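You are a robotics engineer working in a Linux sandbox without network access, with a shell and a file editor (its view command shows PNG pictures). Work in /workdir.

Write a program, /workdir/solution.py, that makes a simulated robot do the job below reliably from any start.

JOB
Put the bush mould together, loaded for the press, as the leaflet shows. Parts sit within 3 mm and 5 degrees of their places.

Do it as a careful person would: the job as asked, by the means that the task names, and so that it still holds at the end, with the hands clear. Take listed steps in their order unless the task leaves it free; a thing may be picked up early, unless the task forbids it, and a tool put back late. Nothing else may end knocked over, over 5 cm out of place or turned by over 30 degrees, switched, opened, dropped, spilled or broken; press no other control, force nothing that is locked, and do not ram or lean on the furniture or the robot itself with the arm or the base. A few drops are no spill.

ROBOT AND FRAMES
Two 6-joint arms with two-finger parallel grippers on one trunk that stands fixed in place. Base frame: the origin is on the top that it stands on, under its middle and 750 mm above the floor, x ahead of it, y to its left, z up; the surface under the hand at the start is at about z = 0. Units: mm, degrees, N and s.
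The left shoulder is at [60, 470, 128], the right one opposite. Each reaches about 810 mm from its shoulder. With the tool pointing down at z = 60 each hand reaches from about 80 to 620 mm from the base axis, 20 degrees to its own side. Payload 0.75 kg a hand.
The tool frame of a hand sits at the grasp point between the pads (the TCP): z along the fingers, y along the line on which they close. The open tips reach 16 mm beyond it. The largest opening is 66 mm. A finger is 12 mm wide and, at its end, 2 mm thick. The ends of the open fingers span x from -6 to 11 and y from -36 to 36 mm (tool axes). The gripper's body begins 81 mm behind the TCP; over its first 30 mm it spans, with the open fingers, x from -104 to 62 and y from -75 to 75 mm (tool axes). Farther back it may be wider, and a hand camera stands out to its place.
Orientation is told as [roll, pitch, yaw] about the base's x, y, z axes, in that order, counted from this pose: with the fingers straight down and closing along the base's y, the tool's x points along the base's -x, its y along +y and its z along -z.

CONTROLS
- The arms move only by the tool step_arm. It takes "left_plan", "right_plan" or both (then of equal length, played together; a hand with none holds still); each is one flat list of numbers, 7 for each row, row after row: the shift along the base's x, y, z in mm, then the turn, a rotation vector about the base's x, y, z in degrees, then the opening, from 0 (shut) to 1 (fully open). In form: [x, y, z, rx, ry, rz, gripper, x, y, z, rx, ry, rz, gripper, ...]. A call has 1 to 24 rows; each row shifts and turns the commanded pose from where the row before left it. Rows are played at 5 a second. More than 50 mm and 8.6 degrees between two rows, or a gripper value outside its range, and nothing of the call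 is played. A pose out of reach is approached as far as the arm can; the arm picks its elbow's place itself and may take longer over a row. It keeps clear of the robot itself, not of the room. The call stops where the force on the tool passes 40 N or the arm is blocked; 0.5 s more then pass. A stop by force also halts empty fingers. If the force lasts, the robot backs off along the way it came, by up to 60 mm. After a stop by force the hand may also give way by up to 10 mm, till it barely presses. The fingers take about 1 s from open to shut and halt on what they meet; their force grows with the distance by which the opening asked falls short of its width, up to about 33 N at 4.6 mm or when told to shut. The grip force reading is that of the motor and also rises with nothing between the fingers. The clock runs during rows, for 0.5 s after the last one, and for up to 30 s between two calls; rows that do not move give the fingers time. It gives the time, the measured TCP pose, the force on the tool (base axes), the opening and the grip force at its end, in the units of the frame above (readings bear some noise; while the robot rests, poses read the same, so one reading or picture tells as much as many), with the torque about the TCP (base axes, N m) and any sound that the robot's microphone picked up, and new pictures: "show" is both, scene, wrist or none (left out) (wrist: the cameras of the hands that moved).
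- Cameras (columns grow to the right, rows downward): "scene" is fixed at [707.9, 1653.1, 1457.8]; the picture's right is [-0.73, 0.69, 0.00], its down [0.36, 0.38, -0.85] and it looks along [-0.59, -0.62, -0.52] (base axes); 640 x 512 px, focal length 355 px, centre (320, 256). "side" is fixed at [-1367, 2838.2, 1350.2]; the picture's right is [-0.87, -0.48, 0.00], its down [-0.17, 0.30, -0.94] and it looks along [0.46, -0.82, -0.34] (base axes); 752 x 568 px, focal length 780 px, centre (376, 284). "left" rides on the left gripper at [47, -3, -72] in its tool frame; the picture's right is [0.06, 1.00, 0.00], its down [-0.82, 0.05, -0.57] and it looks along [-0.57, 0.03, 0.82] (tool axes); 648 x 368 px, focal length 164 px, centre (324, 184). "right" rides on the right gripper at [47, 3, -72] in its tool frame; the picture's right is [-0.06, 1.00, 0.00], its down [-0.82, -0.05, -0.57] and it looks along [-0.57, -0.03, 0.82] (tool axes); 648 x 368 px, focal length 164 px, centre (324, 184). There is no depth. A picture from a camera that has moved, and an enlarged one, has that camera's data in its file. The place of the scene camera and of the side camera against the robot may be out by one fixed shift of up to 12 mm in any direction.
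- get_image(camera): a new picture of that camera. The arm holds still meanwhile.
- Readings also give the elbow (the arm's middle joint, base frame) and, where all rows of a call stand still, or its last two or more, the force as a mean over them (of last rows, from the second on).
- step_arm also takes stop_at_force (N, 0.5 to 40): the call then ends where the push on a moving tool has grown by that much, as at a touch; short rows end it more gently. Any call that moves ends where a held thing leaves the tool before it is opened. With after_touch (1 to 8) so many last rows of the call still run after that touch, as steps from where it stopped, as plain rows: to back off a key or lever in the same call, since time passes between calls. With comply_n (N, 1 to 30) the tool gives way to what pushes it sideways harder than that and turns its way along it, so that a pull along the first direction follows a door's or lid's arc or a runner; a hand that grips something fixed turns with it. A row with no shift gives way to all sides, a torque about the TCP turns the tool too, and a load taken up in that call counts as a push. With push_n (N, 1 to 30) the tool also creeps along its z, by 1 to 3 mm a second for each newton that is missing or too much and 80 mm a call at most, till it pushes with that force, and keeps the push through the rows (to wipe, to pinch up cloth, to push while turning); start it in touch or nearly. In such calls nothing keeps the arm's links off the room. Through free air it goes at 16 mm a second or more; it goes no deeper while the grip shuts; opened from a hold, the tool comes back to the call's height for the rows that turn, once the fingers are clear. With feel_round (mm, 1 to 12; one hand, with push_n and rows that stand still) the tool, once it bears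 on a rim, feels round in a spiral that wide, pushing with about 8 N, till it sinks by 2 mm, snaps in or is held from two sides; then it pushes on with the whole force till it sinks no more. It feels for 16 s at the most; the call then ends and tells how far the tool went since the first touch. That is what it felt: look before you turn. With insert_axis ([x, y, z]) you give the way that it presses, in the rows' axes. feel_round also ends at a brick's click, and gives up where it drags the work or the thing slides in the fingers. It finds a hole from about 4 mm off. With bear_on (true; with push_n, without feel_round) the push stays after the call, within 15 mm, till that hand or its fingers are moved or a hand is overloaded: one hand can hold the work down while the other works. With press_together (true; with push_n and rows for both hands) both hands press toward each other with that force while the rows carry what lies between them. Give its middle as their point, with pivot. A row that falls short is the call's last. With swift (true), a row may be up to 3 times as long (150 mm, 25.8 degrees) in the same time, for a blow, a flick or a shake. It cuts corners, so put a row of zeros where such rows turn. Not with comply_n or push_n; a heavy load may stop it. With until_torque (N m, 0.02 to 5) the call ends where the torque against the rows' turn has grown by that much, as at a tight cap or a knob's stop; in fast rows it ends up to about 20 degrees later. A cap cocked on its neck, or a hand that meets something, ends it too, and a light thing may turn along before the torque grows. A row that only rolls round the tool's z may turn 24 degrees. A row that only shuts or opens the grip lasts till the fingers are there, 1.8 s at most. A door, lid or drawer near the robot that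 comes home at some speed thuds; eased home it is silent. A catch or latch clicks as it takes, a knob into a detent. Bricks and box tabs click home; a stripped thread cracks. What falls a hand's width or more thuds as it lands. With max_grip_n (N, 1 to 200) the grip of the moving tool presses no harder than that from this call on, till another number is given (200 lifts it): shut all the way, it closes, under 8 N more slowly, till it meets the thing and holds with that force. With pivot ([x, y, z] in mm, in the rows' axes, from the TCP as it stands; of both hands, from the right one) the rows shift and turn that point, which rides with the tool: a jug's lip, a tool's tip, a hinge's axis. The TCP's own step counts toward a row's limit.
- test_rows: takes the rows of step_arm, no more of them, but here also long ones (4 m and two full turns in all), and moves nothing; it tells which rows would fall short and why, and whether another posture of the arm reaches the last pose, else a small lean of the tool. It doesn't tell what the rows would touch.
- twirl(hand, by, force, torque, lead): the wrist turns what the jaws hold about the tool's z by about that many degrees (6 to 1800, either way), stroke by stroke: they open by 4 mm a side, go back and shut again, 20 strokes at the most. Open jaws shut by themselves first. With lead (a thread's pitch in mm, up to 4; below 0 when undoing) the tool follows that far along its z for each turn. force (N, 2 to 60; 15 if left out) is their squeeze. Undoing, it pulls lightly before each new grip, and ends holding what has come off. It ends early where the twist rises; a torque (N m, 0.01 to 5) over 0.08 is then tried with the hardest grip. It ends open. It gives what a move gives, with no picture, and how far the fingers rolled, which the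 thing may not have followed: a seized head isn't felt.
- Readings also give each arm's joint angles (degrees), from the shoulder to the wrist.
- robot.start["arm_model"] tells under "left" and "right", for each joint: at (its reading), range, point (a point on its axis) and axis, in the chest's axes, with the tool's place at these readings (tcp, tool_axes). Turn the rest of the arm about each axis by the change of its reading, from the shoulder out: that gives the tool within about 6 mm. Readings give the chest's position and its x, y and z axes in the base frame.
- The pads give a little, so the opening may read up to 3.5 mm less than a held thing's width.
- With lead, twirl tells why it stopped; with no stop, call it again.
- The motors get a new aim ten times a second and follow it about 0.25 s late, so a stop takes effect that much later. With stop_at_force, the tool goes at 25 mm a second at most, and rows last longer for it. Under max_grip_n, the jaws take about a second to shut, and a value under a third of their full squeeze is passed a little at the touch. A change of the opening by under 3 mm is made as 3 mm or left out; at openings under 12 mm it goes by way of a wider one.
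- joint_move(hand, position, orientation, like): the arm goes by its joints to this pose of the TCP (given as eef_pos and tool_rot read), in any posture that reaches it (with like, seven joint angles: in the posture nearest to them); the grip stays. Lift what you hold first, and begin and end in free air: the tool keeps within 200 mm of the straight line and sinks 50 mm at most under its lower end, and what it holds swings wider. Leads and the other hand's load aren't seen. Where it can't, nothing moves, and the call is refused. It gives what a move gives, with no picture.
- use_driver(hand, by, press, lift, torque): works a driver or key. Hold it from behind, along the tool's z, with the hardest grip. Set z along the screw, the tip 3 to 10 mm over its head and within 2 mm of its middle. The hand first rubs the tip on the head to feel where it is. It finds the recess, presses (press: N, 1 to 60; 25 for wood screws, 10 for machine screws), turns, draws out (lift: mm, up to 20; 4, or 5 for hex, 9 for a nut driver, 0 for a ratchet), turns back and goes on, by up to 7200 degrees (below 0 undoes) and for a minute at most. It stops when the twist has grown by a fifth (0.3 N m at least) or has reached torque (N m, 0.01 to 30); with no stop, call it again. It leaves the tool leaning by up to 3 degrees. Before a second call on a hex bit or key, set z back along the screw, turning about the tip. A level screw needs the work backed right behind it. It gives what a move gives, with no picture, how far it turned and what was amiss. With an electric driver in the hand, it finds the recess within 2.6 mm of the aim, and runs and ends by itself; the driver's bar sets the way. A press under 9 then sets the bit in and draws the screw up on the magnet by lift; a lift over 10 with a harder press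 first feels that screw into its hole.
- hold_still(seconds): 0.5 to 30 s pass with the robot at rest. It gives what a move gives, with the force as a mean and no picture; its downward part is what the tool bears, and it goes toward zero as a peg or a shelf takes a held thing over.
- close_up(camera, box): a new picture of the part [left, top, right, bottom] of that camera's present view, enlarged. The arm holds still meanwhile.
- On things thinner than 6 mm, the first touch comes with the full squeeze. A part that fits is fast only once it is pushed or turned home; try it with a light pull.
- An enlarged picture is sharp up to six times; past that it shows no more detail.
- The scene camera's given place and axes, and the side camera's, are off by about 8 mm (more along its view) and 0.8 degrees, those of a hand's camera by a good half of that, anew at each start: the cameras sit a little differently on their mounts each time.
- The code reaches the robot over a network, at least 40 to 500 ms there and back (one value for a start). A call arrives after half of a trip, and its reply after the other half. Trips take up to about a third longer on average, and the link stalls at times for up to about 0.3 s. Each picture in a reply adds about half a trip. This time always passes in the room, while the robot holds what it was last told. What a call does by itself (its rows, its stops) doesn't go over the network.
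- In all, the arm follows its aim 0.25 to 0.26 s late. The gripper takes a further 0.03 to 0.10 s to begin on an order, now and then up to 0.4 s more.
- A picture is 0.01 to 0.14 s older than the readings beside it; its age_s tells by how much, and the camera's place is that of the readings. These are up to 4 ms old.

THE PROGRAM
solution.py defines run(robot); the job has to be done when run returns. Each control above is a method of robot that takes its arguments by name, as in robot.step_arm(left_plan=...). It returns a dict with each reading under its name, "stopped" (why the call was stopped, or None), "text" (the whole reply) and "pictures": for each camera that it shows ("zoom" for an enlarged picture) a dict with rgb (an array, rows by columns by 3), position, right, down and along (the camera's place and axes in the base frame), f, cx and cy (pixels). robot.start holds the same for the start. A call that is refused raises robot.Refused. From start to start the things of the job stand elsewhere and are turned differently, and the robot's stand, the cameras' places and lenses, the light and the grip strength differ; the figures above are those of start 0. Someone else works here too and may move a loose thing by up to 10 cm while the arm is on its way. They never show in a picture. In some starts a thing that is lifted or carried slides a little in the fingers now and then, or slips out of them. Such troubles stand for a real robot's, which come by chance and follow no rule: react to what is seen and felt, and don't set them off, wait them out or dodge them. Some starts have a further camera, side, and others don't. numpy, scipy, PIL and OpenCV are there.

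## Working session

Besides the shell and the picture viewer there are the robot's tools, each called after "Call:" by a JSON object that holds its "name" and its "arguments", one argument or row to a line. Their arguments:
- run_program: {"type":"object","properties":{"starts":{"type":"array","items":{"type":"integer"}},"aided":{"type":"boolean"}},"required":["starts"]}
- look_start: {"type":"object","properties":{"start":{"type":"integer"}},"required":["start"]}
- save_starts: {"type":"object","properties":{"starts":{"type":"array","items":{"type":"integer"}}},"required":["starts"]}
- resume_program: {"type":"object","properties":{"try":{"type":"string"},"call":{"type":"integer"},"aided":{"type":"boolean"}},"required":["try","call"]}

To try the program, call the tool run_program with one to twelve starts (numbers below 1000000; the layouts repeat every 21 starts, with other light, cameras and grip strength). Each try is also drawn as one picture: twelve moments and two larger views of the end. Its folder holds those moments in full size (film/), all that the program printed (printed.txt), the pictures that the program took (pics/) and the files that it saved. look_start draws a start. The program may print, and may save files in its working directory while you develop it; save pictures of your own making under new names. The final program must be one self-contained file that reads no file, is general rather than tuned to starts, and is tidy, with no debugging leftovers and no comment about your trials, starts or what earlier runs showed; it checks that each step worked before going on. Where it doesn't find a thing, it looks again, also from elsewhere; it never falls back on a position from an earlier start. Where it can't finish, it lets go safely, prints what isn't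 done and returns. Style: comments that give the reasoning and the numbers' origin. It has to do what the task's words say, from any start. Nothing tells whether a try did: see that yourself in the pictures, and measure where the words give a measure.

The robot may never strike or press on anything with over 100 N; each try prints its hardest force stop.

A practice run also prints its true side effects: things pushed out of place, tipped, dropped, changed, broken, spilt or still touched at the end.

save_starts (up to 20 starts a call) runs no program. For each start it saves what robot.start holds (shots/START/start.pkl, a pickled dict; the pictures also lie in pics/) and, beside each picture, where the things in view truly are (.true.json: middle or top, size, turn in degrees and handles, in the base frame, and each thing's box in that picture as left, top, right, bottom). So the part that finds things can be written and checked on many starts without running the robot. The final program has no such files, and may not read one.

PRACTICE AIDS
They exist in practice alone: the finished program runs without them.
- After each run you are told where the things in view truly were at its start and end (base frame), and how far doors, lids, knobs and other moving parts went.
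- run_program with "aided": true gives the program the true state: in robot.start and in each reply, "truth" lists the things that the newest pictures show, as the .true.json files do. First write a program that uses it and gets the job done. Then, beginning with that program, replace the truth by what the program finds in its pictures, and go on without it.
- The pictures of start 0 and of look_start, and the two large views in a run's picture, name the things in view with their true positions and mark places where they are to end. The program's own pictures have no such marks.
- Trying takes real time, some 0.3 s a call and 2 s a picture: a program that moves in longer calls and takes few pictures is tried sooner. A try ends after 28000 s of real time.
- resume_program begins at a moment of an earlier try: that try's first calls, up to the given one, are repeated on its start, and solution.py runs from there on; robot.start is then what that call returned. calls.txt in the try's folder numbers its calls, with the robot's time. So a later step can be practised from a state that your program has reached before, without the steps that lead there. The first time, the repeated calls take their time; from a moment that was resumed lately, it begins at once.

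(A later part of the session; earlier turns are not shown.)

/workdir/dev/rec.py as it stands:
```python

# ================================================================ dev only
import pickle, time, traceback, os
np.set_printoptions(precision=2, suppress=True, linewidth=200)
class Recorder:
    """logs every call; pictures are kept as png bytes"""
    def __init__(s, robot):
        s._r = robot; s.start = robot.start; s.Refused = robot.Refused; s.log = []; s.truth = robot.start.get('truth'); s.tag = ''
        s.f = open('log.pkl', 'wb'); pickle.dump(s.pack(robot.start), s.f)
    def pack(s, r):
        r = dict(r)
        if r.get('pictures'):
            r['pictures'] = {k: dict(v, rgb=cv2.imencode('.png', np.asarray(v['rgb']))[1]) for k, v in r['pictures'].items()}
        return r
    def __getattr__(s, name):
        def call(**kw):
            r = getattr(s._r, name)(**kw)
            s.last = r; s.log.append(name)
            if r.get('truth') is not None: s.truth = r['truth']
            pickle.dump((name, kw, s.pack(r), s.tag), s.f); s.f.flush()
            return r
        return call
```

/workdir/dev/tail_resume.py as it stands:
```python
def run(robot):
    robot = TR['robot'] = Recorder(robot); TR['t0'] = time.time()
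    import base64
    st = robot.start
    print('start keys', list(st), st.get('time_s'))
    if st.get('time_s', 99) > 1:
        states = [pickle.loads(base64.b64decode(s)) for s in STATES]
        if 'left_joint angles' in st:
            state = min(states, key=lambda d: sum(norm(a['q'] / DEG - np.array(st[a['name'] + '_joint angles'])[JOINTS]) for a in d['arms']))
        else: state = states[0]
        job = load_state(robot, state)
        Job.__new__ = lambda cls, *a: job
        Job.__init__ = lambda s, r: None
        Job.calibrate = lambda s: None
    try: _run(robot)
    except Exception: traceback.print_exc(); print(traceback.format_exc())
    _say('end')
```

```bash
cd /workdir; ls; ls runs | tail -30; wc -l src/*; cat build.sh; cat resume.sh
```

```text
build.sh
dev
pics
resume.sh
runs
shots
solution.py
src
start0
tools
004_start0
005_start1
005_start3
006_start1
006_start3
007_start0
007_start2
008_start0
008_start2
009_start0
009_start2
010_start12
010_start3
010_start5
010_start7
011_start0
012_start0
012_start5
013_start0
013_start3
014_start0
014_start3
015_start0
015_start12
015_start5
015_start7
016_start0
017_start0
018_start5
019_start5
   10 src/00_head.py
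  307 src/10_geom.py
   82 src/15_parts.py
  204 src/20_vision.py
  319 src/30_arm.py
   84 src/35_room.py
  233 src/40_bench.py
  506 src/50_job.py
   14 src/90_run.py
 1759 total
#!/bin/bash
# build.sh            -> final solution ; build.sh TAIL -> dev build
cd /workdir
if [ -z "$1" ]; then cat src/[0-9]*.py > solution.py; else cat src/[0-9]*.py dev/rec.py dev/trace.py dev/tail_$1.py > solution.py; fi
python3 -m py_compile solution.py && rm -rf __pycache__ && wc -l solution.py
#!/bin/bash
# resume.sh RUN:CALL ... : dev build that goes on from whichever saved state fits robot.start (else runs from the start)
cd /workdir
(cat src/[0-9]*.py dev/rec.py dev/trace.py; echo "_run = run"; echo "STATES = ["
for x in "$@"; do echo "'$(base64 -w0 runs/${x%%:*}/states/$(printf %04d ${x##*:}).pkl)',"; done; echo "]"; cat dev/tail_resume.py) > solution.py
python3 -m py_compile solution.py && rm -rf __pycache__ && wc -l solution.py
```

```bash
cd /workdir; cat src/00_head.py src/10_geom.py src/15_parts.py
```

```text
"""Put the bush mould together as its leaflet shows."""
import itertools

import cv2
import numpy as np
from scipy.fft import fft2, ifft2
from scipy.optimize import least_squares, lsq_linear
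from scipy.spatial import ConvexHull
from scipy.spatial.transform import Rotation

# ---------------------------------------------------------------- poses (4 x 4, mm, radians)

DEG = np.pi / 180
UP = np.array([0.0, 0.0, 1.0])
FINGERS_DOWN = np.diag([-1.0, 1.0, -1.0])


class Trouble(Exception):
    """A step didn't work; the message says what was seen or felt."""


class Surprise(Trouble):
    """Things don't stand as they were last seen, so the bench has to be looked over again."""


def turn(vector):
    return cv2.Rodrigues(np.array(vector, float))[0]


def pose(R=np.eye(3), p=(0, 0, 0)):
    T = np.eye(4)
    T[:3, :3], T[:3, 3] = R, p
    return T


def flat(x, y, z=0.0, yaw=0.0):
    return pose(turn(yaw * UP), (x, y, z))


def inverse(T):
    return pose(T[:3, :3].T, -T[:3, :3].T @ T[:3, 3])


def apply(T, points):
    return np.asarray(points, float) @ T[:3, :3].T + T[:3, 3]


def nudge(T, x):
    """T turned about its own origin by x[:3] and shifted by x[3:], both in the outer axes."""
    return pose(turn(x[:3]) @ T[:3, :3], T[:3, 3] + x[3:])


def shifted(T, shift):
    return pose(T[:3, :3], T[:3, 3] + shift)


def gap(A, B):
    """The nudge that takes B to A."""
    R = Rotation.from_matrix(A[:3, :3] @ B[:3, :3].T)
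    return np.r_[R.as_rotvec(), A[:3, 3] - B[:3, 3]]


def norm(v):
    return float(np.linalg.norm(v))


def unit(v):
    return v / np.maximum(np.linalg.norm(v, axis=-1, keepdims=True), 1e-9)


def yaw_of(T):
    return np.arctan2(T[1, 0], T[0, 0])


def tilt_of(T):
    """Angle between a body's z and the vertical, whichever end is up."""
    return np.arccos(min(1.0, abs(T[2, 2])))


def wrap(angle, period=2 * np.pi):
    return (angle + period / 2) % period - period / 2


def facing(T, like):
    """The pose of a thing that is the same turned by 180 degrees, turned to be nearest to `like`."""
    return T if T[:3, 0] @ like[:3, 0] > 0 else T @ flat(0, 0, 0, np.pi)


def attitude(yaw, lean):
    """Tool axes: the camera looks towards `yaw`, and the fingers lean that way by `lean`."""
    return turn(yaw * UP) @ turn([0, -lean, 0]) @ FINGERS_DOWN


# ---------------------------------------------------------------- shapes

class Solid:
    """A convex body as half spaces: for lines of sight and for clearances."""

    def __init__(self, corners):
        self.corners = np.array(corners, float)
        hull = ConvexHull(self.corners)
        planes = np.unique(hull.equations.round(4), axis=0)
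        self.normals, self.offsets = planes[:, :3], planes[:, 3]
        # Points every 7 mm along the hull's edges: nothing here is thin enough to slip between.
        pairs = {pair for face in hull.simplices for pair in itertools.combinations(sorted(face), 2)}
        self.points = np.unique(np.vstack([np.linspace(a, b, int(norm(b - a) / 7) + 2)
                                           for a, b in self.corners[list(pairs)]]).round(1), axis=0)
        self.middle = (self.corners.min(0) + self.corners.max(0)) / 2
        self.radius = np.linalg.norm(self.corners - self.middle, axis=1).max()

    def distance(self, points):
        """Never more than the true distance; negative inside."""
        return (points @ self.normals.T + self.offsets).max(-1)

    def hides(self, eye, points):
        start = self.normals @ eye + self.offsets - 0.3
        slope = (points - eye) @ self.normals.T
        with np.errstate(divide="ignore", invalid="ignore"):
            t = -start / slope
        enter = np.where(slope < 0, t, 0).max(-1)
        leave = np.where(slope >= 0, t, 1).min(-1)
        # A ray counts as free over its last 2 mm, where things rest on each other.
        return enter < np.minimum(leave, 1 - 2 / np.linalg.norm(points - eye, axis=-1))


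def cuboid(xs, ys, zs):
    return Solid(list(itertools.product(xs, ys, zs)))


def post(*sections):
    """The hull of level circles, each given as (x, z, radius)."""
    return Solid([(x + r * np.cos(a), r * np.sin(a), z) for x, z, r in sections for a in np.arange(12) * 30 * DEG])


def solids_of(bodies):
    return [(solid, body.T) for body in bodies for solid in body.shape.solids]


def in_sight(eye, points, solids):
    seen = np.ones(len(points), bool)
    if not (len(points) and solids):
        return seen
    # Only solids whose bounding ball meets a ray need the full test.
    towards = np.array([T[:3, :3] @ solid.middle + T[:3, 3] for solid, T in solids]) - eye
    passing = (towards ** 2).sum(1) - np.maximum((unit(points - eye) @ towards.T).max(0), 0) ** 2
    for (solid, T), square in zip(solids, passing):
        if square < solid.radius ** 2:
            back = inverse(T)
            seen[seen] = ~solid.hides(apply(back, eye), apply(back, points[seen]))
    return seen


class Shape:
    """What a thing shows as edges in a picture, sampled about every `pitch` mm.

    A sample is a point, the edge's direction there and the outward normals of the two faces
    that meet; it is in view when either face is. Rounded edges move with the eye.
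    """

    def __init__(self, pitch):
        self.pitch = pitch
        self.sharp, self.rounded = np.zeros((0, 4, 3)), np.zeros((0, 5, 3))
        self.solids = []

    def _along(self, a, b, *more):
        a, b = np.array(a, float), np.array(b, float)
        count = max(3, int(norm(b - a) / self.pitch))
        points = a + (np.arange(count)[:, None] + 0.5) / count * (b - a)
        return np.stack(np.broadcast_arrays(points, unit(b - a), *map(np.array, more)), 1)

    def line(self, a, b, face, other):
        self.sharp = np.vstack([self.sharp, self._along(a, b, face, other)])

    def fillet(self, a, b, radius, face=(0, 0, 0), other=(0, 0, 0)):
        """A rounded edge round the axis a-b; without faces, both sides of a barrel."""
        for side in (radius, -radius):
            self.rounded = np.vstack([self.rounded, self._along(a, b, face, other, (side, 0, 0))])

    def ring(self, centre, radius, slope=0.0, other=0.0):
        """A level circle between faces whose normals lie `slope` and `other` out from +z."""
        count = int(np.clip(2 * np.pi * radius / self.pitch, 16, 60))
        a = np.arange(count) * 2 * np.pi / count
        out = np.c_[np.cos(a), np.sin(a), 0 * a]
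        faces = [np.sin(s) * out + np.cos(s) * UP for s in (slope, other)]
        self.sharp = np.vstack([self.sharp, np.stack(
            [np.array(centre) + radius * out, np.cross(UP, out), *faces], 1)])

    def box(self, length, width, low, high, foot=True):
        corners = np.array([(1, 1, 0), (1, -1, 0), (-1, -1, 0), (-1, 1, 0)]) * [length / 2, width / 2, 0]
        faces = np.array([(1, 0, 0), (0, -1, 0), (-1, 0, 0), (0, 1, 0)], float)
        for i in range(4):
            a, b = corners[i], corners[(i + 1) % 4]
            self.line(a + high * UP, b + high * UP, UP, faces[i])
            self.line(a + low * UP, a + high * UP, faces[i], faces[i - 1])
            if foot:
                self.line(a + low * UP, b + low * UP, -UP, faces[i])
        self.solids.append(cuboid((-length / 2, length / 2), (-width / 2, width / 2), (low, high)))

    def edges(self, eye):
        """Points and directions of the edges that face `eye` (in the thing's own frame)."""
        s, r = self.sharp, self.rounded
        sight = unit(eye - s[:, 0])
        facing = np.maximum((sight * s[:, 2]).sum(1), (sight * s[:, 3]).sum(1)) > 0.05
        out = unit(np.cross(r[:, 1], eye - r[:, 0])) * np.sign(r[:, 4, :1])
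        radius = np.abs(r[:, 4, :1])
        # Seen from a finite distance the outline lies a little towards the eye.
        across = np.cross(np.cross(r[:, 1], eye - r[:, 0]), r[:, 1])
        out = unit(out + radius * across / ((across ** 2).sum(1, keepdims=True) + 1e-9))
        outline = np.minimum((out * r[:, 2]).sum(1), (out * r[:, 3]).sum(1)) >= 0
        points = np.vstack([s[facing, 0], (r[:, 0] + radius * out)[outline]])
        along = np.vstack([s[facing, 1], r[outline, 1]])
        # An edge within 11 degrees of the line of sight shrinks to a few pixels and tells nothing.
        broadside = np.abs((unit(eye - points) * along).sum(1)) < 0.98
        return points[broadside], along[broadside]

    def corners(self):
        return np.vstack([solid.corners for solid in self.solids] or [self.sharp[:, 0]])


class Assembly(Shape):
    """Bodies that move as one and hide each other's edges."""

    def __init__(self, members):
        super().__init__(0)
        self.members = members

    def corners(self):
        return np.vstack([apply(body.T, body.shape.corners()) for body in self.members])

    def edges(self, eye):
        found = []
        for body in self.members:
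            points, along = body.shape.edges(apply(inverse(body.T), eye))
            points, along = apply(body.T, points), along @ body.T[:3, :3].T
            seen = in_sight(eye, points, solids_of(other for other in self.members if other is not body))
            found.append((points[seen], along[seen]))
        return (np.vstack(column) for column in zip(*found))


class Turned(Shape):
    """A pin or sleeve along z about its middle, the same at both ends."""

    def __init__(self, diameter, length, chamfer, bore=0.0):
        super().__init__(max(1.0, length / 40))
        r, h, self.bore = diameter / 2, length / 2, bore
        for end, slopes in ((1, (0, 45 * DEG, 90 * DEG)), (-1, (180 * DEG, 135 * DEG, 90 * DEG))):
            self.ring((0, 0, end * h), r - chamfer, slopes[0], slopes[1])
            self.ring((0, 0, end * (h - chamfer)), r, slopes[1], slopes[2])
            if bore:
                self.ring((0, 0, end * h), bore / 2 + chamfer, slopes[0], slopes[0])
                self.ring((0, 0, end * (h - chamfer)), bore / 2, slopes[0], slopes[0])
        self.fillet((0, 0, chamfer - h), (0, 0, h - chamfer), r)
        self.solids.append(post((0, -h, r), (0, h, r)))

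    def edges(self, eye):
        """The bore's far end shows through its near one: on a black part, the clearest edge."""
        points, along = super().edges(eye)
        far = self.sharp[(np.abs(np.linalg.norm(self.sharp[:, 0, :2], axis=1) - self.bore / 2) < 0.01)
                         & (self.sharp[:, 0, 2] * eye[2] < 0)]
        rays = eye - far[:, 0]
        near = far[:, 0] - 2 * far[:, 0, 2:] * rays / rays[:, 2:]
        far = far[np.linalg.norm(near[:, :2], axis=1) < self.bore / 2 - 0.3]
        return np.vstack([points, far[:, 0]]), np.vstack([along, far[:, 1]])


def plate_shape(length, width, low, high, holes):
    shape = Shape(3.0)
    shape.box(length, width, low, high)
    shape.pitch = 1.8
    for x, diameter in holes:
        shape.ring((x, 0, high), diameter / 2)
    return shape


def slab_shape(size, radius):
    """A block with rounded edges, about its middle."""
    shape, half = Shape(1.5), np.array(size) / 2
    for i, j, k in ((0, 1, 2), (1, 2, 0), (2, 0, 1)):
        for a, b in itertools.product((-1, 1), repeat=2):
            along, face, other = np.eye(3)[i], a * np.eye(3)[j], b * np.eye(3)[k]
            middle, reach = (face + other) * (half - radius), along * (half - radius)
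            shape.fillet(middle - reach, middle + reach, radius, face, other)
    shape.solids.append(cuboid(*zip(-half, half)))
    return shape


# ---------------------------------------------------------------- the gripper, in the tool frame

MAX_OPENING = 66.0
TIP = np.array([2.9, 0.0, 14.9])    # middle between the fingertips, triangulated from pictures
# A finger's sections as (z, half width, inner y, outer y), y counted from its tip's inner face;
# measured in side views taken by the other hand.
FINGER_SECTIONS = np.array([(16, 6, 0, 2.5), (-4, 12, 1, 11), (-24, 20, 2.5, 21),
                            (-44, 29, 3.5, 25), (-58, 29, 4, 25), (-75, 21, 4, 25)])
FINGER = Solid([(TIP[0] + side * half, y, z) for z, half, inner, outer in FINGER_SECTIONS
                for side in (-1, 1) for y in (inner, outer)])
# Behind the fingers: their rail, the camera, the housing opposite it and the wrist.
HAND = [cuboid((-35, 25), (-75, 75), (-105, -72)), cuboid((25, 62), (-15, 15), (-110, -65)),
        cuboid((-104, -35), (-25, 25), (-135, -81)), cuboid((-45, 45), (-50, 50), (-240, -105))]


def finger_frames(opening):
    """Where FINGER sits in the tool frame, and its mirror image."""
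    return [pose(np.diag([1.0, side, 1.0]), (0, side * opening / 2, 0)) for side in (1, -1)]


def fingertips_shape(opening):
    """The outline of both fingertips as the hand's own camera sees it."""
    shape = Shape(1.0)
    outline = np.array([(-10.66, 2.31, -10), (-2.12, 0, 14.9), (7.92, 0, 14.9),
                        (7.92, 1.52, 14.9), (12.83, 12.71, -10)])
    for frame in finger_frames(opening):
        points = apply(frame, outline)
        for i in (0, 1, 3):
            shape.line(points[i], points[i + 1], -UP, -UP)
    return shape

# ---------------------------------------------------------------- the kit
# Sizes are those of the kit's parts, measured in enlarged pictures to about 0.2 mm.

class Kind:
    """A sort of thing. Its frame is at its middle, z up as it sits in the mould.

    `bite` is how far down from its top the fingertips take it; `weight` is in N; `gripped` is
    the shape of a soft thing between the fingers.
    """

    def __init__(self, name, shape, bite=0.0, weight=0.0, colour=None, is_round=False, gripped=None):
        self.name, self.shape, self.bite, self.weight = name, shape, bite, weight
        self.colour, self.is_round, self.gripped = colour, is_round, gripped or shape
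        self.length, self.width, self.height = np.ptp(shape.corners(), axis=0)
        self.rest = flat(0, 0, -shape.corners()[:, 2].min())


class Body:
    def __init__(self, kind, T):
        self.kind, self.shape, self.T = kind, kind.shape, T


GUIDE_X, CORE_X, CHARGE_X = (86, -86), (47, 0, -47), (28.5, -28.5)
HOLE_DEPTH, POT_DEPTH, POT = 16.5, 16.0, (119.5, 37.2)


def holes(xs, diameter):
    return [(x, diameter) for x in xs]


def pot_plate_shape():
    shape, (x, y) = plate_shape(204, 56, -10, 10, holes(GUIDE_X, 17.4)), np.array(POT) / 2
    rim = np.array([(x, y, 10), (x, -y, 10), (-x, -y, 10), (-x, y, 10)])
    for i in range(4):
        shape.line(rim[i - 1], rim[i], UP, UP)
    shape.solids = [cuboid((-102, 102), (-28, 28), (-10, 10 - POT_DEPTH))]
    for side in (1, -1):
        shape.solids += [cuboid((side * x, side * 102), (-28, 28), (-10, 10)),
                         cuboid((-x, x), (side * y, side * 28), (-10, 10))]
    return shape


def plunger_plate_shape():
    shape = plate_shape(204, 56, 1, 11, holes(GUIDE_X, 17.4))
    shape.solids.append(cuboid((-59, 59), (-18, 18), (-11, 1)))
    return shape


def leaflet_shape():
    """An A3 sheet with a printed frame, leaning back on a prop; x points away from the reader."""
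    shape, rise, front = Shape(4.0), unit(np.array([135.0, 0, 265])), (-0.89, 0, 0.45)
    for margin in (0, 8.5):
        ends = [margin * rise + (0, side * (210 - margin), 0) for side in (1, -1)]
        shape.line(*ends, front, front)
        for end in ends:
            shape.line(end, end + 250 * rise, front, front)
    shape.solids.append(Solid([(x, y, z) for x, z in ((-3, 0), (132, 265), (193, 0)) for y in (-213, 213)]))
    return shape


def solid_shape(*solids):
    shape = Shape(0)
    shape.solids = list(solids)
    return shape


BASE = Kind("mould base", plate_shape(220, 90, -12, 12, holes(GUIDE_X, 16.9) + holes(CORE_X, 12.9)))
GUIDE_PIN = Kind("guide pin", Turned(16, 87, 2.5), 20, 1.3, is_round=True)
CORE_PIN = Kind("core pin", Turned(12, 40.5, 1.5), 16, is_round=True)
TUBE = Kind("inner tube", Turned(19, 24, 0.65, 12.6), 14, colour="brass", is_round=True)
SHELL = Kind("outer shell", Turned(36, 24, 0.85, 30.3), 9, colour="black", is_round=True)
CAVITY_PLATE = Kind("cavity plate", plate_shape(204, 56, -12, 12, holes(GUIDE_X, 17.4) + holes(CORE_X, 37.4)), 18, 4.9)
POT_PLATE = Kind("pot plate", pot_plate_shape(), 16, 4.4)
PLUNGER_PLATE = Kind("plunger plate", plunger_plate_shape(), 14, 4.4)
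CHARGE = Kind("rubber charge", slab_shape((52, 29, 12), 2), 6.5, colour="black", gripped=slab_shape((52, 28.35, 12), 2))
LEAFLET = Kind("leaflet", leaflet_shape())
BLOCK = Kind("pin block", plate_shape(250, 48, -10, 10, []))
BLOCK_PLACES = [flat(x, 0, -4 + GUIDE_PIN.height / 2) for x in (104, -104)]
MAST = Kind("mast", solid_shape(post((0, 0, 49), (0, 52, 49)), post((0, 50, 43), (0, 118, 34)),
                                post((0, 100, 24), (-150, 620, 24))))
# With the margin that the robot's own guard keeps round it, as test_rows tells it.
ARM_FOOT = Kind("arm's foot", solid_shape(post((0, 0, 112), (0, 110, 112), (0, 145, 100), (0, 185, 76), (0, 205, 40))))
```

```bash
cd /workdir; cat src/20_vision.py
```

```text
# ---------------------------------------------------------------- pictures

WIDTH, HEIGHT, FOCAL = 648, 368, 163.5      # a hand camera's whole picture
FAINT = 2.5     # grey levels a pixel: an edge this steep counts half (grain is about 0.7)


class View:
    """One picture with the arm's state. Its camera pose follows the arm's calibration."""

    def __init__(self, arm, picture):
        self.arm, self.q, self.opening = arm, arm.q.copy(), arm.opening
        self.f, self.centre = picture["f"], np.array([picture["cx"], picture["cy"]]) - 0.5
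        self.rgb = np.asarray(picture["rgb"])
        self.smooth = cv2.GaussianBlur(self.rgb.astype(np.float32), (0, 0), 0.7)
        self.update()
        # Which pixels show no finger, with room for the camera's place being a little off.
        self.free = np.ones((HEIGHT, WIDTH), np.uint8)
        for frame in finger_frames(self.opening):
            outline = self.project(apply(self.tool @ frame, FINGER.points[FINGER.points[:, 2] > -50]))
            cv2.fillConvexPoly(self.free, cv2.convexHull(outline.astype(np.int32)), 0)
        self.free = cv2.erode(self.free, np.ones((int(self.f / 50) + 3,) * 2))
        self.table = np.percentile(self.smooth[::8, ::8].reshape(-1, 3), 75, axis=0) + 1

    def update(self):
        self.tool = self.arm.tool(self.q)
        self.camera = self.tool @ self.arm.mount

    def pixels(self, local):
        return local[..., :2] / np.maximum(local[..., 2:], 1.0) * self.f + self.centre

    def project(self, points):
        return self.pixels(apply(inverse(self.camera), points))

    def scale(self, points):
        """Pixels to a millimetre at these points."""
        return self.f / np.maximum((points - self.camera[:3, 3]) @ self.camera[:3, 2], 20)

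    def ground(self, uv, height):
        """Where the rays through these pixels meet a level plane (3 m off, near the horizon)."""
        rays = unit(np.c_[(uv - self.centre) / self.f, np.ones(len(uv))]) @ self.camera[:3, :3].T
        return self.camera[:2, 3] + rays[:, :2] * (height - self.camera[2, 3]) / np.minimum(rays[:, 2:], -0.08)

    def covers(self, points):
        local = apply(inverse(self.camera), points)
        uv = self.pixels(local)
        return local[:, 2].max() > 20 and (uv.max(0) > 0).all() and (uv.min(0) < (WIDTH, HEIGHT)).all()

    def sees(self, points, others=()):
        """Which points lie in the picture and behind neither a finger nor one of `others`."""
        uv = self.project(points)
        free = ((uv > 2) & (uv < (WIDTH - 3, HEIGHT - 3))).all(-1)
        fingers = [(FINGER, self.tool @ frame) for frame in finger_frames(self.opening)]
        free[free] = in_sight(self.camera[:3, 3], points[free], fingers + solids_of(others))
        return free

    def samples(self, shape, T, others):
        """The edge points of a shape at T that show here, and their normals in the picture."""
        points, along = shape.edges(apply(inverse(T), self.camera[:3, 3]))
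        points, along = apply(T, points), along @ T[:3, :3].T
        if others is not None:
            seen = self.sees(points, others)
            points, along = points[seen], along[seen]
        uv = self.project(points)
        normals = unit(self.project(points + 0.1 * along) - uv)[:, ::-1] * (1, -1)
        return points, uv, normals

    def tints(self, shape, T, others):
        """Colours within a shape's outline, as shares of the table's (most of any picture)."""
        solid = shape.solids[0]
        points = apply(T, solid.middle + 0.9 * (solid.points - solid.middle))
        points = points[self.sees(points, others)]
        return lookup(self.smooth, self.project(points)[None])[0] / self.table if len(points) else np.zeros((0, 3))

    def edge_peaks(self, uv, normals, reach):
        """Along each normal: the sub-pixel offsets of the edges and how much each counts."""
        steps = np.arange(-reach - 2, reach + 3)[None, :, None]
        profile = sum(lookup(self.smooth, (uv + k * normals[:, ::-1] * (1, -1))[:, None]
                             + steps * normals[:, None]) for k in (-1.5, 0, 1.5)) / 3
        slope = np.sqrt(((profile[:, 2:] - profile[:, :-2]) ** 2).mean(2)) / 2
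        a, b, c = slope[:, :-2], slope[:, 1:-1], slope[:, 2:]
        peak = (b >= a) & (b > c)
        offsets = np.arange(-reach, reach + 1) + peak * 0.5 * (a - c) / np.minimum(a - 2 * b + c, -1e-6)
        # Sharpening puts weaker echoes beside an edge; they count by their share of it.
        echo = b / np.maximum(cv2.dilate(slope, np.ones((1, 7)))[:, 1:-1], 1e-3)
        return offsets, peak * echo * b ** 2 / (b ** 2 + FAINT ** 2)


def lookup(image, uv):
    uv = uv.astype(np.float32)
    return cv2.remap(image, uv[..., 0], uv[..., 1], cv2.INTER_LINEAR, borderMode=cv2.BORDER_REPLICATE)


class Match:
    """A shape's pose in pictures: `score` is the share of its `count` edge points found."""

    def __init__(self, T, score=0.0, count=0, information=None):
        self.T, self.score, self.count, self.information = T, score, count, information

    def merit(self):
        return self.score * self.count / (self.count + 20)


def fit(shape, T, views, spread, reach=2.0, slop=0.25, others=(), prior=None):
    """Pull a shape from T onto the edges in `views`.

    Each sample is drawn to the edges within `reach` mm, then to ever nearer ones, down to
    `slop` mm or a pixel. `spread` is how far the pose may be from `prior` (T if none is given),
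    as a nudge.
    """
    prior = T if prior is None else prior
    stiffness = np.diag(1 / np.square(spread)) if np.ndim(spread) == 1 else np.linalg.inv(spread)
    views = [view for view in views if view.covers(apply(T, shape.corners()))]
    if not views:
        return Match(T)
    scale = np.median([view.scale(T[:3, 3]) for view in views])
    first, last = max(1.0, reach * scale), max(1.0, slop * scale)
    for width in np.r_[np.geomspace(max(first, last), last, int(np.log(first / last + 1) / 0.45) + 2), last]:
        rows = []
        for view in views:
            points, uv, normals = view.samples(shape, T, others)
            if len(points):
                local = apply(inverse(view.camera), points)
                pull = np.c_[normals, -(normals * local[:, :2]).sum(1) / local[:, 2]]
                pull = view.f / local[:, 2:] * pull @ view.camera[:3, :3].T
                rows.append((np.c_[np.cross(points - T[:3, 3], pull), pull],
                             *view.edge_peaks(uv, normals, int(2.5 * width) + 1)))
        if not rows:
            return Match(T)
        J, offsets, strength = (np.vstack(column) for column in zip(*rows))
        x, back = np.zeros(6), gap(prior, T)
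        for _ in range(3):
            w = strength * np.exp(-0.5 * ((offsets - (J @ x)[:, None]) / width) ** 2)
            total = w.sum(1)
            # Neighbouring samples share their errors, so four count as one reading.
            weighted = J.T * (total / (total + 0.2)) / (4 * width ** 2)
            information = weighted @ J
            x = np.linalg.solve(information + stiffness,
                                weighted @ ((w * offsets).sum(1) / (total + 1e-9)) + stiffness @ back)
        T = nudge(T, x)
    return Match(T, float(w.max(1).mean()), len(J), information)


def best(matches):
    """The best of some matches; one that rests on few edge points counts for less."""
    return max(matches, key=Match.merit, default=Match(np.eye(4)))


def edge_map(views, height, low, size, step):
    """The views' edges laid on a level plane, where only those at its height coincide.

    Each is a complex number with twice the gradient's angle, so dark on light is the same as
    light on dark, and a length that saturates at 1, so faint edges count as much as strong ones.
    """
    total, weight = np.zeros(size[::-1], np.complex64), np.full(size[::-1], 1e-3, np.float32)
    for view in views:
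        outline = (view.ground(np.array([(0, 0), (WIDTH, 0), (0, HEIGHT), (WIDTH, HEIGHT)]), height) - low) / step
        (x0, y0), (x1, y1) = (np.clip(v, 0, size).astype(int) for v in (outline.min(0), outline.max(0)))
        if min(x1 - x0, y1 - y0) < 5:
            continue
        x, y = np.meshgrid(low[0] + step * np.arange(x0, x1), low[1] + step * np.arange(y0, y1))
        grid = np.dstack([x, y, np.full_like(x, height)])
        uv, scale = view.project(grid), view.scale(grid)
        blur = 0.7 * step * np.median(scale)
        image = lookup(cv2.GaussianBlur(view.smooth, (0, 0), blur) if blur > 0.8 else view.smooth, uv)
        gx, gy = (cv2.Sobel(image, cv2.CV_32F, i, 1 - i, scale=1 / 8) for i in (1, 0))
        # Near and steep views tell more than far and slanting ones.
        share = cv2.remap(view.free, *np.moveaxis(uv.astype(np.float32), 2, 0), cv2.INTER_NEAREST)
        share = share * (scale * np.abs(unit(grid - view.camera[:3, 3])[..., 2]) ** 2) ** 2
        field = (gx * gx - gy * gy + 2j * gx * gy).mean(2) / ((gx * gx + gy * gy).mean(2) + FAINT ** 2)
        total[y0:y1, x0:x1] += share * field
        weight[y0:y1, x0:x1] += share
    return total / weight


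def candidates(shape, rest, yaws, views, low, high, count):
    """Likely poses of a shape that lies as `rest`, between the corners `low` and `high`: where
    its outline from above best covers the views' edges. `yaws` is the angle it may be turned by."""
    points, along = shape.edges(apply(inverse(rest), (0, 0, 1e4)))
    points, along = apply(rest, points), along @ rest[:3, :3].T
    level = np.abs(along[:, 2]) < 0.1
    top = level & (np.abs(points[:, 2] - np.percentile(points[level, 2], 70, method="nearest")) < 3)
    points, along = points[top], along[top]
    place, normal = points[:, 0] + 1j * points[:, 1], along[:, 1] - 1j * along[:, 0]
    radius = np.abs(place).max()
    step = max(0.8, radius / 45)
    low = np.array(low, float) - radius
    size = np.array([cv2.getOptimalDFTSize(int(v)) for v in (np.array(high) + radius - low) / step])
    spectrum = fft2(edge_map(views, points[:, 2].mean(), low, size, step))
    scores, turns = np.zeros(size[::-1], np.float32), np.zeros(size[::-1])
    # From one turn to the next the outline's far end moves by two cells.
    for yaw in np.arange(0, yaws + 1e-6, 2 * step / radius):
        cells = place * np.exp(1j * yaw) / step
        template = np.zeros(size[::-1], np.complex64)
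        np.add.at(template, (np.rint(cells.imag).astype(int), np.rint(cells.real).astype(int)),
                  (normal * np.exp(1j * yaw)) ** 2 / len(place))
        score = ifft2(spectrum * fft2(template).conj()).real
        turns[score > scores] = yaw
        scores = np.maximum(scores, score)
    rim = int(radius / step)
    peaks = scores >= np.maximum(cv2.dilate(scores, np.ones((9, 9))), 0.12)
    rows, columns = np.array(np.nonzero(peaks[rim:-rim, rim:-rim])) + rim
    return [flat(*(low + step * np.array([columns[i], rows[i]])), 0, turns[rows[i], columns[i]]) @ rest
            for i in np.argsort(-scores[rows, columns])[:count]]
```

```bash
cd /workdir; cat src/30_arm.py src/35_room.py
```

```text
# ---------------------------------------------------------------- an arm

JOINTS = [0, 1, 3, 4, 5, 6]         # the third of the seven readings is a dummy
# Half the band in which each joint stays put by friction, and the band's middle (measured with
# 2 mm steps). The shoulder's are for the wrist 400 mm out, and grow with that distance.
FRICTION = np.array([0.14, 0.64, 0.38, 0.15, 0.15, 0.13]) * DEG
SAG = np.array([0, -0.8, -0.37, 0, 0, 0]) * DEG
# How far a joint gives for each N mm, from its lag under a load and against a stop.
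GIVE = np.array([0.25, 0.25, 0.2, 0.4, 0.4, 1.0]) * DEG / 1000
# How far off the readings may be: six joint zeros, the camera's mount, the arm's foot.
ERROR_SPREAD = np.r_[np.array([1, 1, 1, 3, 2, 2]) * DEG, [0.4 * DEG] * 3, [4.0] * 3,
                     [0.3 * DEG] * 3, 3.0, 3.0, 1.0]
# Joint ranges clear of the postures in which a small step of the tool is a large one of the
# joints: the arm stretched or folded, the wrist straight or over the shoulder.
EASY = np.array([(-60, -58, 16, -100, 20, -180), (150, 180, 166, 100, 180, 180)])
REST = 1        # rows without a shift that end a move, as the arm follows 0.25 s late


class Arm:
    """One arm: where its tool truly is, and moves that allow for its joints' friction."""

    def __init__(self, robot, name):
        self.robot, self.name = robot, name
        self.side = 1 if name == "left" else -1
        start, model = robot.start, robot.start["arm_model"][name]
        chest = pose(np.array(start["chest axes"]).T, start["chest position"])
        self.axes = unit(np.array(model["axis"])[JOINTS] @ chest[:3, :3].T)
        self.points = apply(chest, np.array(model["point"])[JOINTS])
        self.zero = np.array(model["at"])[JOINTS] * DEG
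        low, high = np.array(model["range"])[JOINTS].T
        self.limits = np.array([np.maximum(low + 4, EASY[0]), np.minimum(high - 4, EASY[1])]) * DEG
        u, _, v = np.linalg.svd(np.array(model["tool_axes"]).T)
        self.home = chest @ pose(u @ v, model["tcp"])
        self.shoulder = self.points[1]
        self.read(start)
        picture = start["pictures"][name]
        u, _, v = np.linalg.svd(np.array([picture[k] for k in ("right", "down", "along")]).T)
        self.told_mount = inverse(self.home) @ pose(u @ v, picture["position"])
        self.set_errors(np.zeros(18))
        self.aim, self.aim_known = None, False
        self.grip = MAX_OPENING
        self.held = None        # a Body, with its pose in the tool frame
        # Command minus reading for each joint: the band's middle and half width, learnt on the way.
        self.band = np.c_[SAG, FRICTION]
        self.doubt = np.array([np.diag([0.7 * DEG, 0.3 * h]) ** 2 for h in FRICTION])
        self.heading = np.zeros(6)

    # -- kinematics

    def chain(self, q):
        """The tool pose that joint readings q stand for, and its Jacobian as nudges."""
        R, t, axes, points = np.eye(3), np.zeros(3), [], []
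        for axis, point, angle in zip(self.axes, self.points, q - self.zero):
            axes.append(R @ axis)
            points.append(R @ point + t)
            R = R @ turn(axis * angle)
            t = points[-1] - R @ point
        T = pose(R, t) @ self.home
        return T, np.c_[axes, np.cross(axes, T[:3, 3] - points)].T

    def set_errors(self, errors):
        self.errors = errors
        self.mount = nudge(self.told_mount, errors[6:12])
        foot = pose(p=self.points[0])
        self.foot = nudge(foot, errors[12:]) @ inverse(foot)

    def tool(self, q=None):
        """Where the tool truly is at readings q (now, if none are given)."""
        return self.foot @ self.chain((self.q if q is None else q) + self.errors[:6])[0]

    def solve(self, T, seed=None):
        """The readings at which the tool truly is at T, or None if it can't get there."""
        goal = inverse(self.foot) @ T
        q = self.rough(goal) if seed is None else seed + self.errors[:6]
        if q is None:
            return None
        for _ in range(12):
            now, J = self.chain(q)
            miss = gap(goal, now)
            if norm(miss[3:]) < 0.02 and norm(miss[:3]) < 1e-4:
                q = q - self.errors[:6]
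                return q if self.slack(q) > 0 else None
            q = q + np.clip(np.linalg.lstsq(J, miss, rcond=None)[0], -0.5, 0.5)
        return None

    def wrist(self, T):
        """From the shoulder to the wrist, with the tool at T."""
        return apply(T @ inverse(self.home), self.points[4]) - self.shoulder

    def rough(self, T):
        """Elbow-up joint angles for T in closed form, taking the links' offsets as small."""
        wrist = self.wrist(T)
        upper, fore = self.points[2] - self.shoulder, self.points[4] - self.points[2]
        a, b, c = norm(upper), norm(fore), norm(wrist)
        if not 0.2 * (a + b) < c < a + b - 1:
            return None

        def rise(v):
            return np.arctan2(v[2], norm(v[:2]))

        lift = rise(wrist) + np.arccos((a * a + c * c - b * b) / (2 * a * c))
        bend = np.arccos((c * c - a * a - b * b) / (2 * a * b))
        q = self.zero.copy()
        q[0] += self.axes[0, 2] * wrap(np.arctan2(wrist[1], wrist[0]) - np.arctan2(fore[1], fore[0]))
        q[1] -= lift - np.arctan2(upper[2], upper[:2] @ unit(fore[:2]))
        q[2] += bend - np.arccos(unit(upper) @ unit(fore))
        for _ in range(6):
            now, J = self.chain(q)
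            q[3:] += np.clip(np.linalg.lstsq(J[:3, 3:], gap(T, now)[:3], rcond=None)[0], -0.8, 0.8)
        q[5] = wrap(q[5])
        return q

    def slack(self, q):
        """Degrees left to the nearest of the limits that this program keeps to."""
        return np.minimum(q - self.limits[0], self.limits[1] - q).min() / DEG

    # -- moves

    def read(self, reply):
        """Joint angles from a reply: the angles (0.04 degrees of noise) and the pose (0.15 mm)."""
        name = self.name
        q = np.array(reply[name + "_joint angles"])[JOINTS] * DEG
        R = Rotation.from_euler("xyz", reply[name + "_tool_rot"], degrees=True).as_matrix()
        T, J = self.chain(q)
        weights = 1 / np.r_[[0.04 * DEG] * 3, [0.15] * 3] ** 2
        miss = gap(pose(R @ FINGERS_DOWN, reply[name + "_eef_pos"]), T)
        self.q = q + np.linalg.solve(J.T * weights @ J + np.eye(6) / (0.04 * DEG) ** 2, J.T * weights @ miss)
        self.opening = reply[name + "_opening"]
        self.force = np.array(reply[name + "_contact_force"])

    def play(self, aims, rest=REST, **options):
        """Send commanded poses as rows."""
        rows, aim = [], self.aim
        for new in list(aims) + [aims[-1]] * rest:
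            step = gap(new, aim)
            parts = int(max(norm(step[3:]) / 48, norm(step[:3]) / (8.3 * DEG))) + 1
            rows += [np.r_[step[3:] / parts, step[:3] / parts / DEG, self.grip / MAX_OPENING]] * parts
            aim = new
        for i in range(0, len(rows), 24):
            reply = self.robot.step_arm(**{self.name + "_plan": np.ravel(rows[i:i + 24]).tolist()}, **options)
            self.read(reply)
            short = [line for line in reply["text"].splitlines() if "out of reach" in line]
            if reply["stopped"] or short:
                self.aim, self.aim_known = self.chain(self.q + self.band[:, 0] * self.lever(self.q))[0], False
                raise Trouble("the %s arm was stopped: %s" % (self.name, reply["stopped"] or short[0]))
        self.aim = aim

    def lever(self, q):
        return np.array([1, max(0.4, norm(self.wrist(self.chain(q)[0])[:2]) / 400), 1, 1, 1, 1])

    def follow(self, path, rest=REST, free=True, push=0.0):
        """Take the joints through the readings in `path`, a row each.

        A joint trails its command by the edge of its friction band, so the command leads by
        that much in the direction in which the joint has to go. It also leads by what each
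        joint gives under the load, less a `push` (N) that then acts straight down. After a move
        through `free` air, what the joints still trail by corrects the bands.
        """
        begin, last, aims = self.q.copy(), self.q, []
        lift = (self.held.kind.weight if self.held else 0) - push
        for q in path:
            moving = np.abs(q - last) > 0.02 * DEG
            self.heading = np.where(moving, np.sign(q - last), self.heading)
            last = np.where(moving, q, last)
            command = q + (self.band[:, 0] + self.heading * self.band[:, 1]) * self.lever(q)
            aims.append(self.chain(command + GIVE * self.chain(q)[1][5] * lift)[0])
        self.play(aims, rest)
        if free and self.aim_known:
            self.learn((command - self.q) / self.lever(self.q), np.abs(self.q - begin).max())

    def learn(self, lag, travel):
        """A Kalman step for each joint's band; the bands drift with the posture."""
        drift = 0.15 * DEG + min(0.02 * travel, 0.2 * DEG)
        for j in range(6):
            P = self.doubt[j] + np.diag([drift, 0.15 * drift]) ** 2
            H = np.array([1.0, self.heading[j]])
            gain = P @ H / (H @ P @ H + (0.05 * DEG) ** 2)
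            self.band[j] += gain * (lag[j] - H @ self.band[j])
            self.doubt[j] = P - np.outer(gain, H @ P)
        self.band[:, 1] = np.clip(self.band[:, 1], 0.3 * FRICTION, 2 * FRICTION)

    def timed(self, corners, pace, start=None):
        """Rows along straight joint moves through `corners`: at most `pace` mm or pace / 5
        degrees of the tool to a row, easing in and out."""
        corners = np.array([self.q if start is None else start] + list(corners))
        steps = [gap(self.tool(b), self.tool(a)) for a, b in zip(corners, corners[1:])]
        turns = np.abs(np.diff(corners, axis=0)).max(1) / DEG
        marks = np.r_[0, np.cumsum([max(norm(s[3:]), 5 * t, 1e-6) for s, t in zip(steps, turns)])]
        count = int(marks[-1] / pace) + 3
        speed = np.minimum(1, np.minimum(np.arange(count) + 1, count - np.arange(count) - 0.5) / 2.5)
        at = np.cumsum(speed) / speed.sum() * marks[-1]
        return np.array([np.interp(at, marks, column) for column in corners.T]).T

    def reach(self, T, seed=None):
        q = self.solve(T, seed)
        if q is None:
            raise Trouble("a pose is out of the %s arm's reach" % self.name)
        return q

    def slide(self, T, pace=8.0, free=True, push=0.0):
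        """Take the tool to T in a straight line; a short one is a single row, which strays least."""
        begin, path = self.tool(), [self.q]
        way = gap(T, begin)
        count = int(max(norm(way[3:]), 200 * norm(way[:3])) / pace) + 1
        for i in range(1, count + 1):
            path.append(self.reach(nudge(begin, way * i / count), path[-1]))
        self.follow(path[1:], REST + (pace > 8), free, push)

    def step(self, T, points, free=True, push=0.0):
        """One short row towards T that puts the tool's `points` on their vertical lines.

        To turn back one of the three large joints, its command has to jump across the friction
        band (10 mm and more at the tool), and it lands a millimetre off. So these only go on,
        and the wrist makes up the rest by leaning the tool some tenths of a degree.
        """
        now, J = self.tool(), self.chain(self.q + self.errors[:6])[1]
        rows, wanted = [J[:3] / (0.7 * DEG)], [gap(T, now)[:3] / (0.7 * DEG)]
        for point in points:
            weights = 1 / np.array([0.15, 0.15, 0.7])
            rows.append(weights[:, None] * (J[3:] + np.cross(J[:3].T, now[:3, :3] @ point).T))
            wanted.append(weights * (apply(T, point) - apply(now, point)))
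        going = self.heading * (1, 1, 1, 0, 0, 0)
        bounds = np.where(going > 0, 0, -np.inf), np.where(going < 0, 0, np.inf)
        change = lsq_linear(np.vstack(rows), np.concatenate(wanted), bounds, "bvls").x
        self.follow([self.q + change], REST + 1, free, push)

    def off_line(self, T, points):
        """How far the tool's `points` are beside where they would be at T."""
        return np.linalg.norm((apply(self.tool(), points) - apply(T, points))[:, :2], axis=1).max()

    def approach(self, T, points, within):
        """Bring the tool down to T in steps, until its `points` are `within` so many mm of their line.

        Every joint arrives from the side from which it will go on downwards: what it trails by
        at one step is what it will trail by at the next.
        """
        first = self.reach(shifted(T, 6 * UP), self.q)
        ahead = self.reach(T, first) - first
        side = np.where(np.abs(ahead) > 0.03 * DEG, np.sign(ahead), np.where(first > self.q, 1, -1))
        run_up = side * np.maximum(np.abs(ahead), 0.3 * DEG)
        self.follow(np.vstack([self.timed([first - 1.5 * run_up], 14), first - np.outer((0.9, 0.3), run_up)]))
        for height in (3,) + (0,) * 7:
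            self.step(shifted(T, height * UP), points)
            if not height and self.off_line(T, points) < within and self.tool()[2, 3] < T[2, 3] + 2:
                break
        if max(self.off_line(T, points), self.tool()[2, 3] - T[2, 3]) > 7:
            raise Surprise("the %s hand meets something on its way down" % self.name)

    def relax(self):
        """Take any push off, lest the hand drop when it lets go."""
        self.follow([self.q], free=False)

    def reset_aim(self):
        """Rows shift a commanded pose that no reading tells. After a joint move it is known."""
        self.aim = self.chain(self.q + self.band[:, 0] * self.lever(self.q))[0]
        angles = Rotation.from_matrix(self.aim[:3, :3] @ FINGERS_DOWN).as_euler("xyz", degrees=True)
        self.read(self.robot.joint_move(hand=self.name, position=self.aim[:3, 3].tolist(), orientation=angles.tolist(),
                                        like=np.insert(self.q / DEG, 2, 0).tolist()))
        self.aim_known = True

    def set_grip(self, opening, **options):
        """A row that only works the fingers lasts until they are there."""
        self.grip = float(np.clip(opening, 0, MAX_OPENING))
        self.play([self.aim], **options)

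    # -- pictures

    def picture(self, points=None, margin=12.0):
        """A picture enlarged on `points` and `margin` mm round them (six times at the most)."""
        if points is None:
            return View(self, self.robot.get_image(camera=self.name)["pictures"][self.name])
        local = apply(inverse(self.tool() @ self.mount), points)
        depth = np.maximum(local[:, 2:], 20)
        uv, edge = local[:, :2] / depth * FOCAL + (WIDTH / 2, HEIGHT / 2), margin * FOCAL / depth
        size = np.array([WIDTH, HEIGHT])
        low, high = np.clip((uv - edge).min(0), 0, size), np.clip((uv + edge).max(0), 0, size)
        half = max(1 / 6, ((high - low) / size).max()) * size / 2
        return self.enlarged(np.clip((low + high) / 2, half, size - half), half)

    def enlarged(self, middle, half):
        box = [int(round(v)) for v in np.r_[middle - half, middle + half]]
        return View(self, self.robot.close_up(camera=self.name, box=box)["pictures"]["zoom"])


def calibrate(arms, sightings, fingertips, base):
    """Fit both arms' errors and the base's pose to what the cameras saw.

    `sightings` are (view, match) of the mould base and `fingertips` the same of the hands' own
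    fingers; each match holds its pose and information relative to the camera.
    """
    def residuals(x):
        for i, arm in enumerate(arms):
            arm.set_errors(x[18 * i:18 * i + 18] * ERROR_SPREAD)
        T = flat(x[36], x[37], base[2, 3], x[38] / 100)
        out = [x[:36]]
        out += [root @ gap(inverse(view.arm.tool(view.q) @ view.arm.mount) @ T, seen)
                for view, seen, root in sightings]
        out += [root @ gap(inverse(view.arm.mount), seen) for view, seen, root in fingertips]
        return np.concatenate(out)

    start = np.r_[np.concatenate([arm.errors / ERROR_SPREAD for arm in arms]), base[:2, 3], 100 * yaw_of(base)]
    result = least_squares(residuals, start, loss="soft_l1", f_scale=2.5, max_nfev=12)
    residuals(result.x)     # leaves the arms with the errors that were found
    return flat(result.x[36], result.x[37], base[2, 3], result.x[38] / 100)


def sighting(view, match):
    """A match relative to its camera, with the root of its information for `calibrate`.

    The readings' own noise (0.2 mm, 0.05 degrees) limits what one picture can tell.
    """
    to_camera = np.kron(np.eye(2), view.camera[:3, :3].T)
    lever = np.eye(6)
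    lever[3:, :3] = np.cross(np.eye(3), match.T[:3, 3] - view.camera[:3, 3]).T
    noise = lever @ np.diag(np.r_[[0.05 * DEG] * 3, [0.2] * 3] ** 2) @ lever.T
    covariance = np.linalg.inv(match.information + 1e-6 * np.eye(6)) + noise
    root = np.linalg.cholesky(np.linalg.inv(to_camera @ covariance @ to_camera.T)).T
    return view, inverse(view.camera) @ match.T, root


# ---------------------------------------------------------------- clearances and ways

FAR = 25.0          # clearances aren't told beyond this
ROOMY = 14.0        # clearance for brisk moves, in which the tool strays by up to about 8 mm


def finger_solids(tool, opening):
    return [(FINGER, tool @ frame) for frame in finger_frames(opening)]


def hand_solids(tool, opening, held=None):
    load = solids_of([Body(held.kind, tool @ held.T)]) if held else []
    return finger_solids(tool, opening) + [(solid, tool) for solid in HAND] + load


def lowest(solids):
    return min(apply(T, solid.corners)[:, 2].min() for solid, T in solids)


def highest(solids):
    return max(apply(T, solid.corners)[:, 2].max() for solid, T in solids)


def overlaps(body, others):
    points = np.vstack([apply(T, s.middle + 0.7 * (s.points - s.middle)) for s, T in solids_of([body])])
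    return any(solid.distance(apply(inverse(T), points)).min() < 0 for solid, T in solids_of(others))


class Obstacles:
    """Solids that stand still."""

    def __init__(self, solids):
        self.solids = [(s, inverse(T), apply(T, s.points)) for s, T in solids]
        self.middles = np.array([apply(T, s.middle) for s, T in solids]).reshape(-1, 3)
        self.radii = np.array([s.radius for s, _ in solids])

    def clearance(self, moving):
        """Two convex bodies meet with an edge of one of them."""
        least = FAR
        for solid, T in moving:
            points, middle = apply(T, solid.points), apply(T, solid.middle)
            for i in np.nonzero(np.linalg.norm(self.middles - middle, axis=1) - self.radii - solid.radius < least)[0]:
                other, back, edges = self.solids[i]
                if other.distance(apply(back, middle)) - solid.radius < least:
                    near = edges[np.linalg.norm(edges - middle, axis=1) < solid.radius + least]
                    least = min(least, other.distance(apply(back, points)).min(),
                                solid.distance(apply(inverse(T), near)).min(initial=FAR))
        return least


def climb(arm, q, room):
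    """Joint readings straight up from q until `room(q)` is ample, or the reach ends."""
    path = [q]
    while room(path[-1]) < ROOMY + 2 and len(path) < 18:
        q = arm.solve(shifted(arm.tool(path[0]), 8 * len(path) * UP), path[-1])
        if q is None:
            break
        path.append(q)
    return path


def way(arm, start, goal, room):
    """Corners of a joint move that keeps `room(q)` mm clear: direct, else higher or nearer.

    Lifting at the shoulder and bending the elbow never leave the reach; the wrist makes up
    for both, so the tool keeps its lean.
    """
    def bent(q, lift, bend):
        change = np.array([0, -lift - 0.6 * bend, bend, 0, lift - 0.4 * bend, 0]) * DEG
        return np.clip(q + change, *arm.limits)

    needed, ways = min(ROOMY, room(start) - 1.5, room(goal) - 1.5), []
    for lift, bend in itertools.product((0, 5, 10, 16, 24), (0, 25, 50, -25)):
        corners = [bent(start, lift, 0), bent(0.8 * start + 0.2 * goal, lift, bend),
                   bent(0.2 * start + 0.8 * goal, lift, bend), bent(goal, lift, 0), goal]
        ways.append((min(room(q) for q in arm.timed(corners, 14, start)), corners))
        if ways[-1][0] >= needed:
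            break
    clear, corners = max(ways, key=lambda w: w[0])
    if clear < min(needed, 6):
        raise Trouble("the %s arm finds no free way" % arm.name)
    return corners
```

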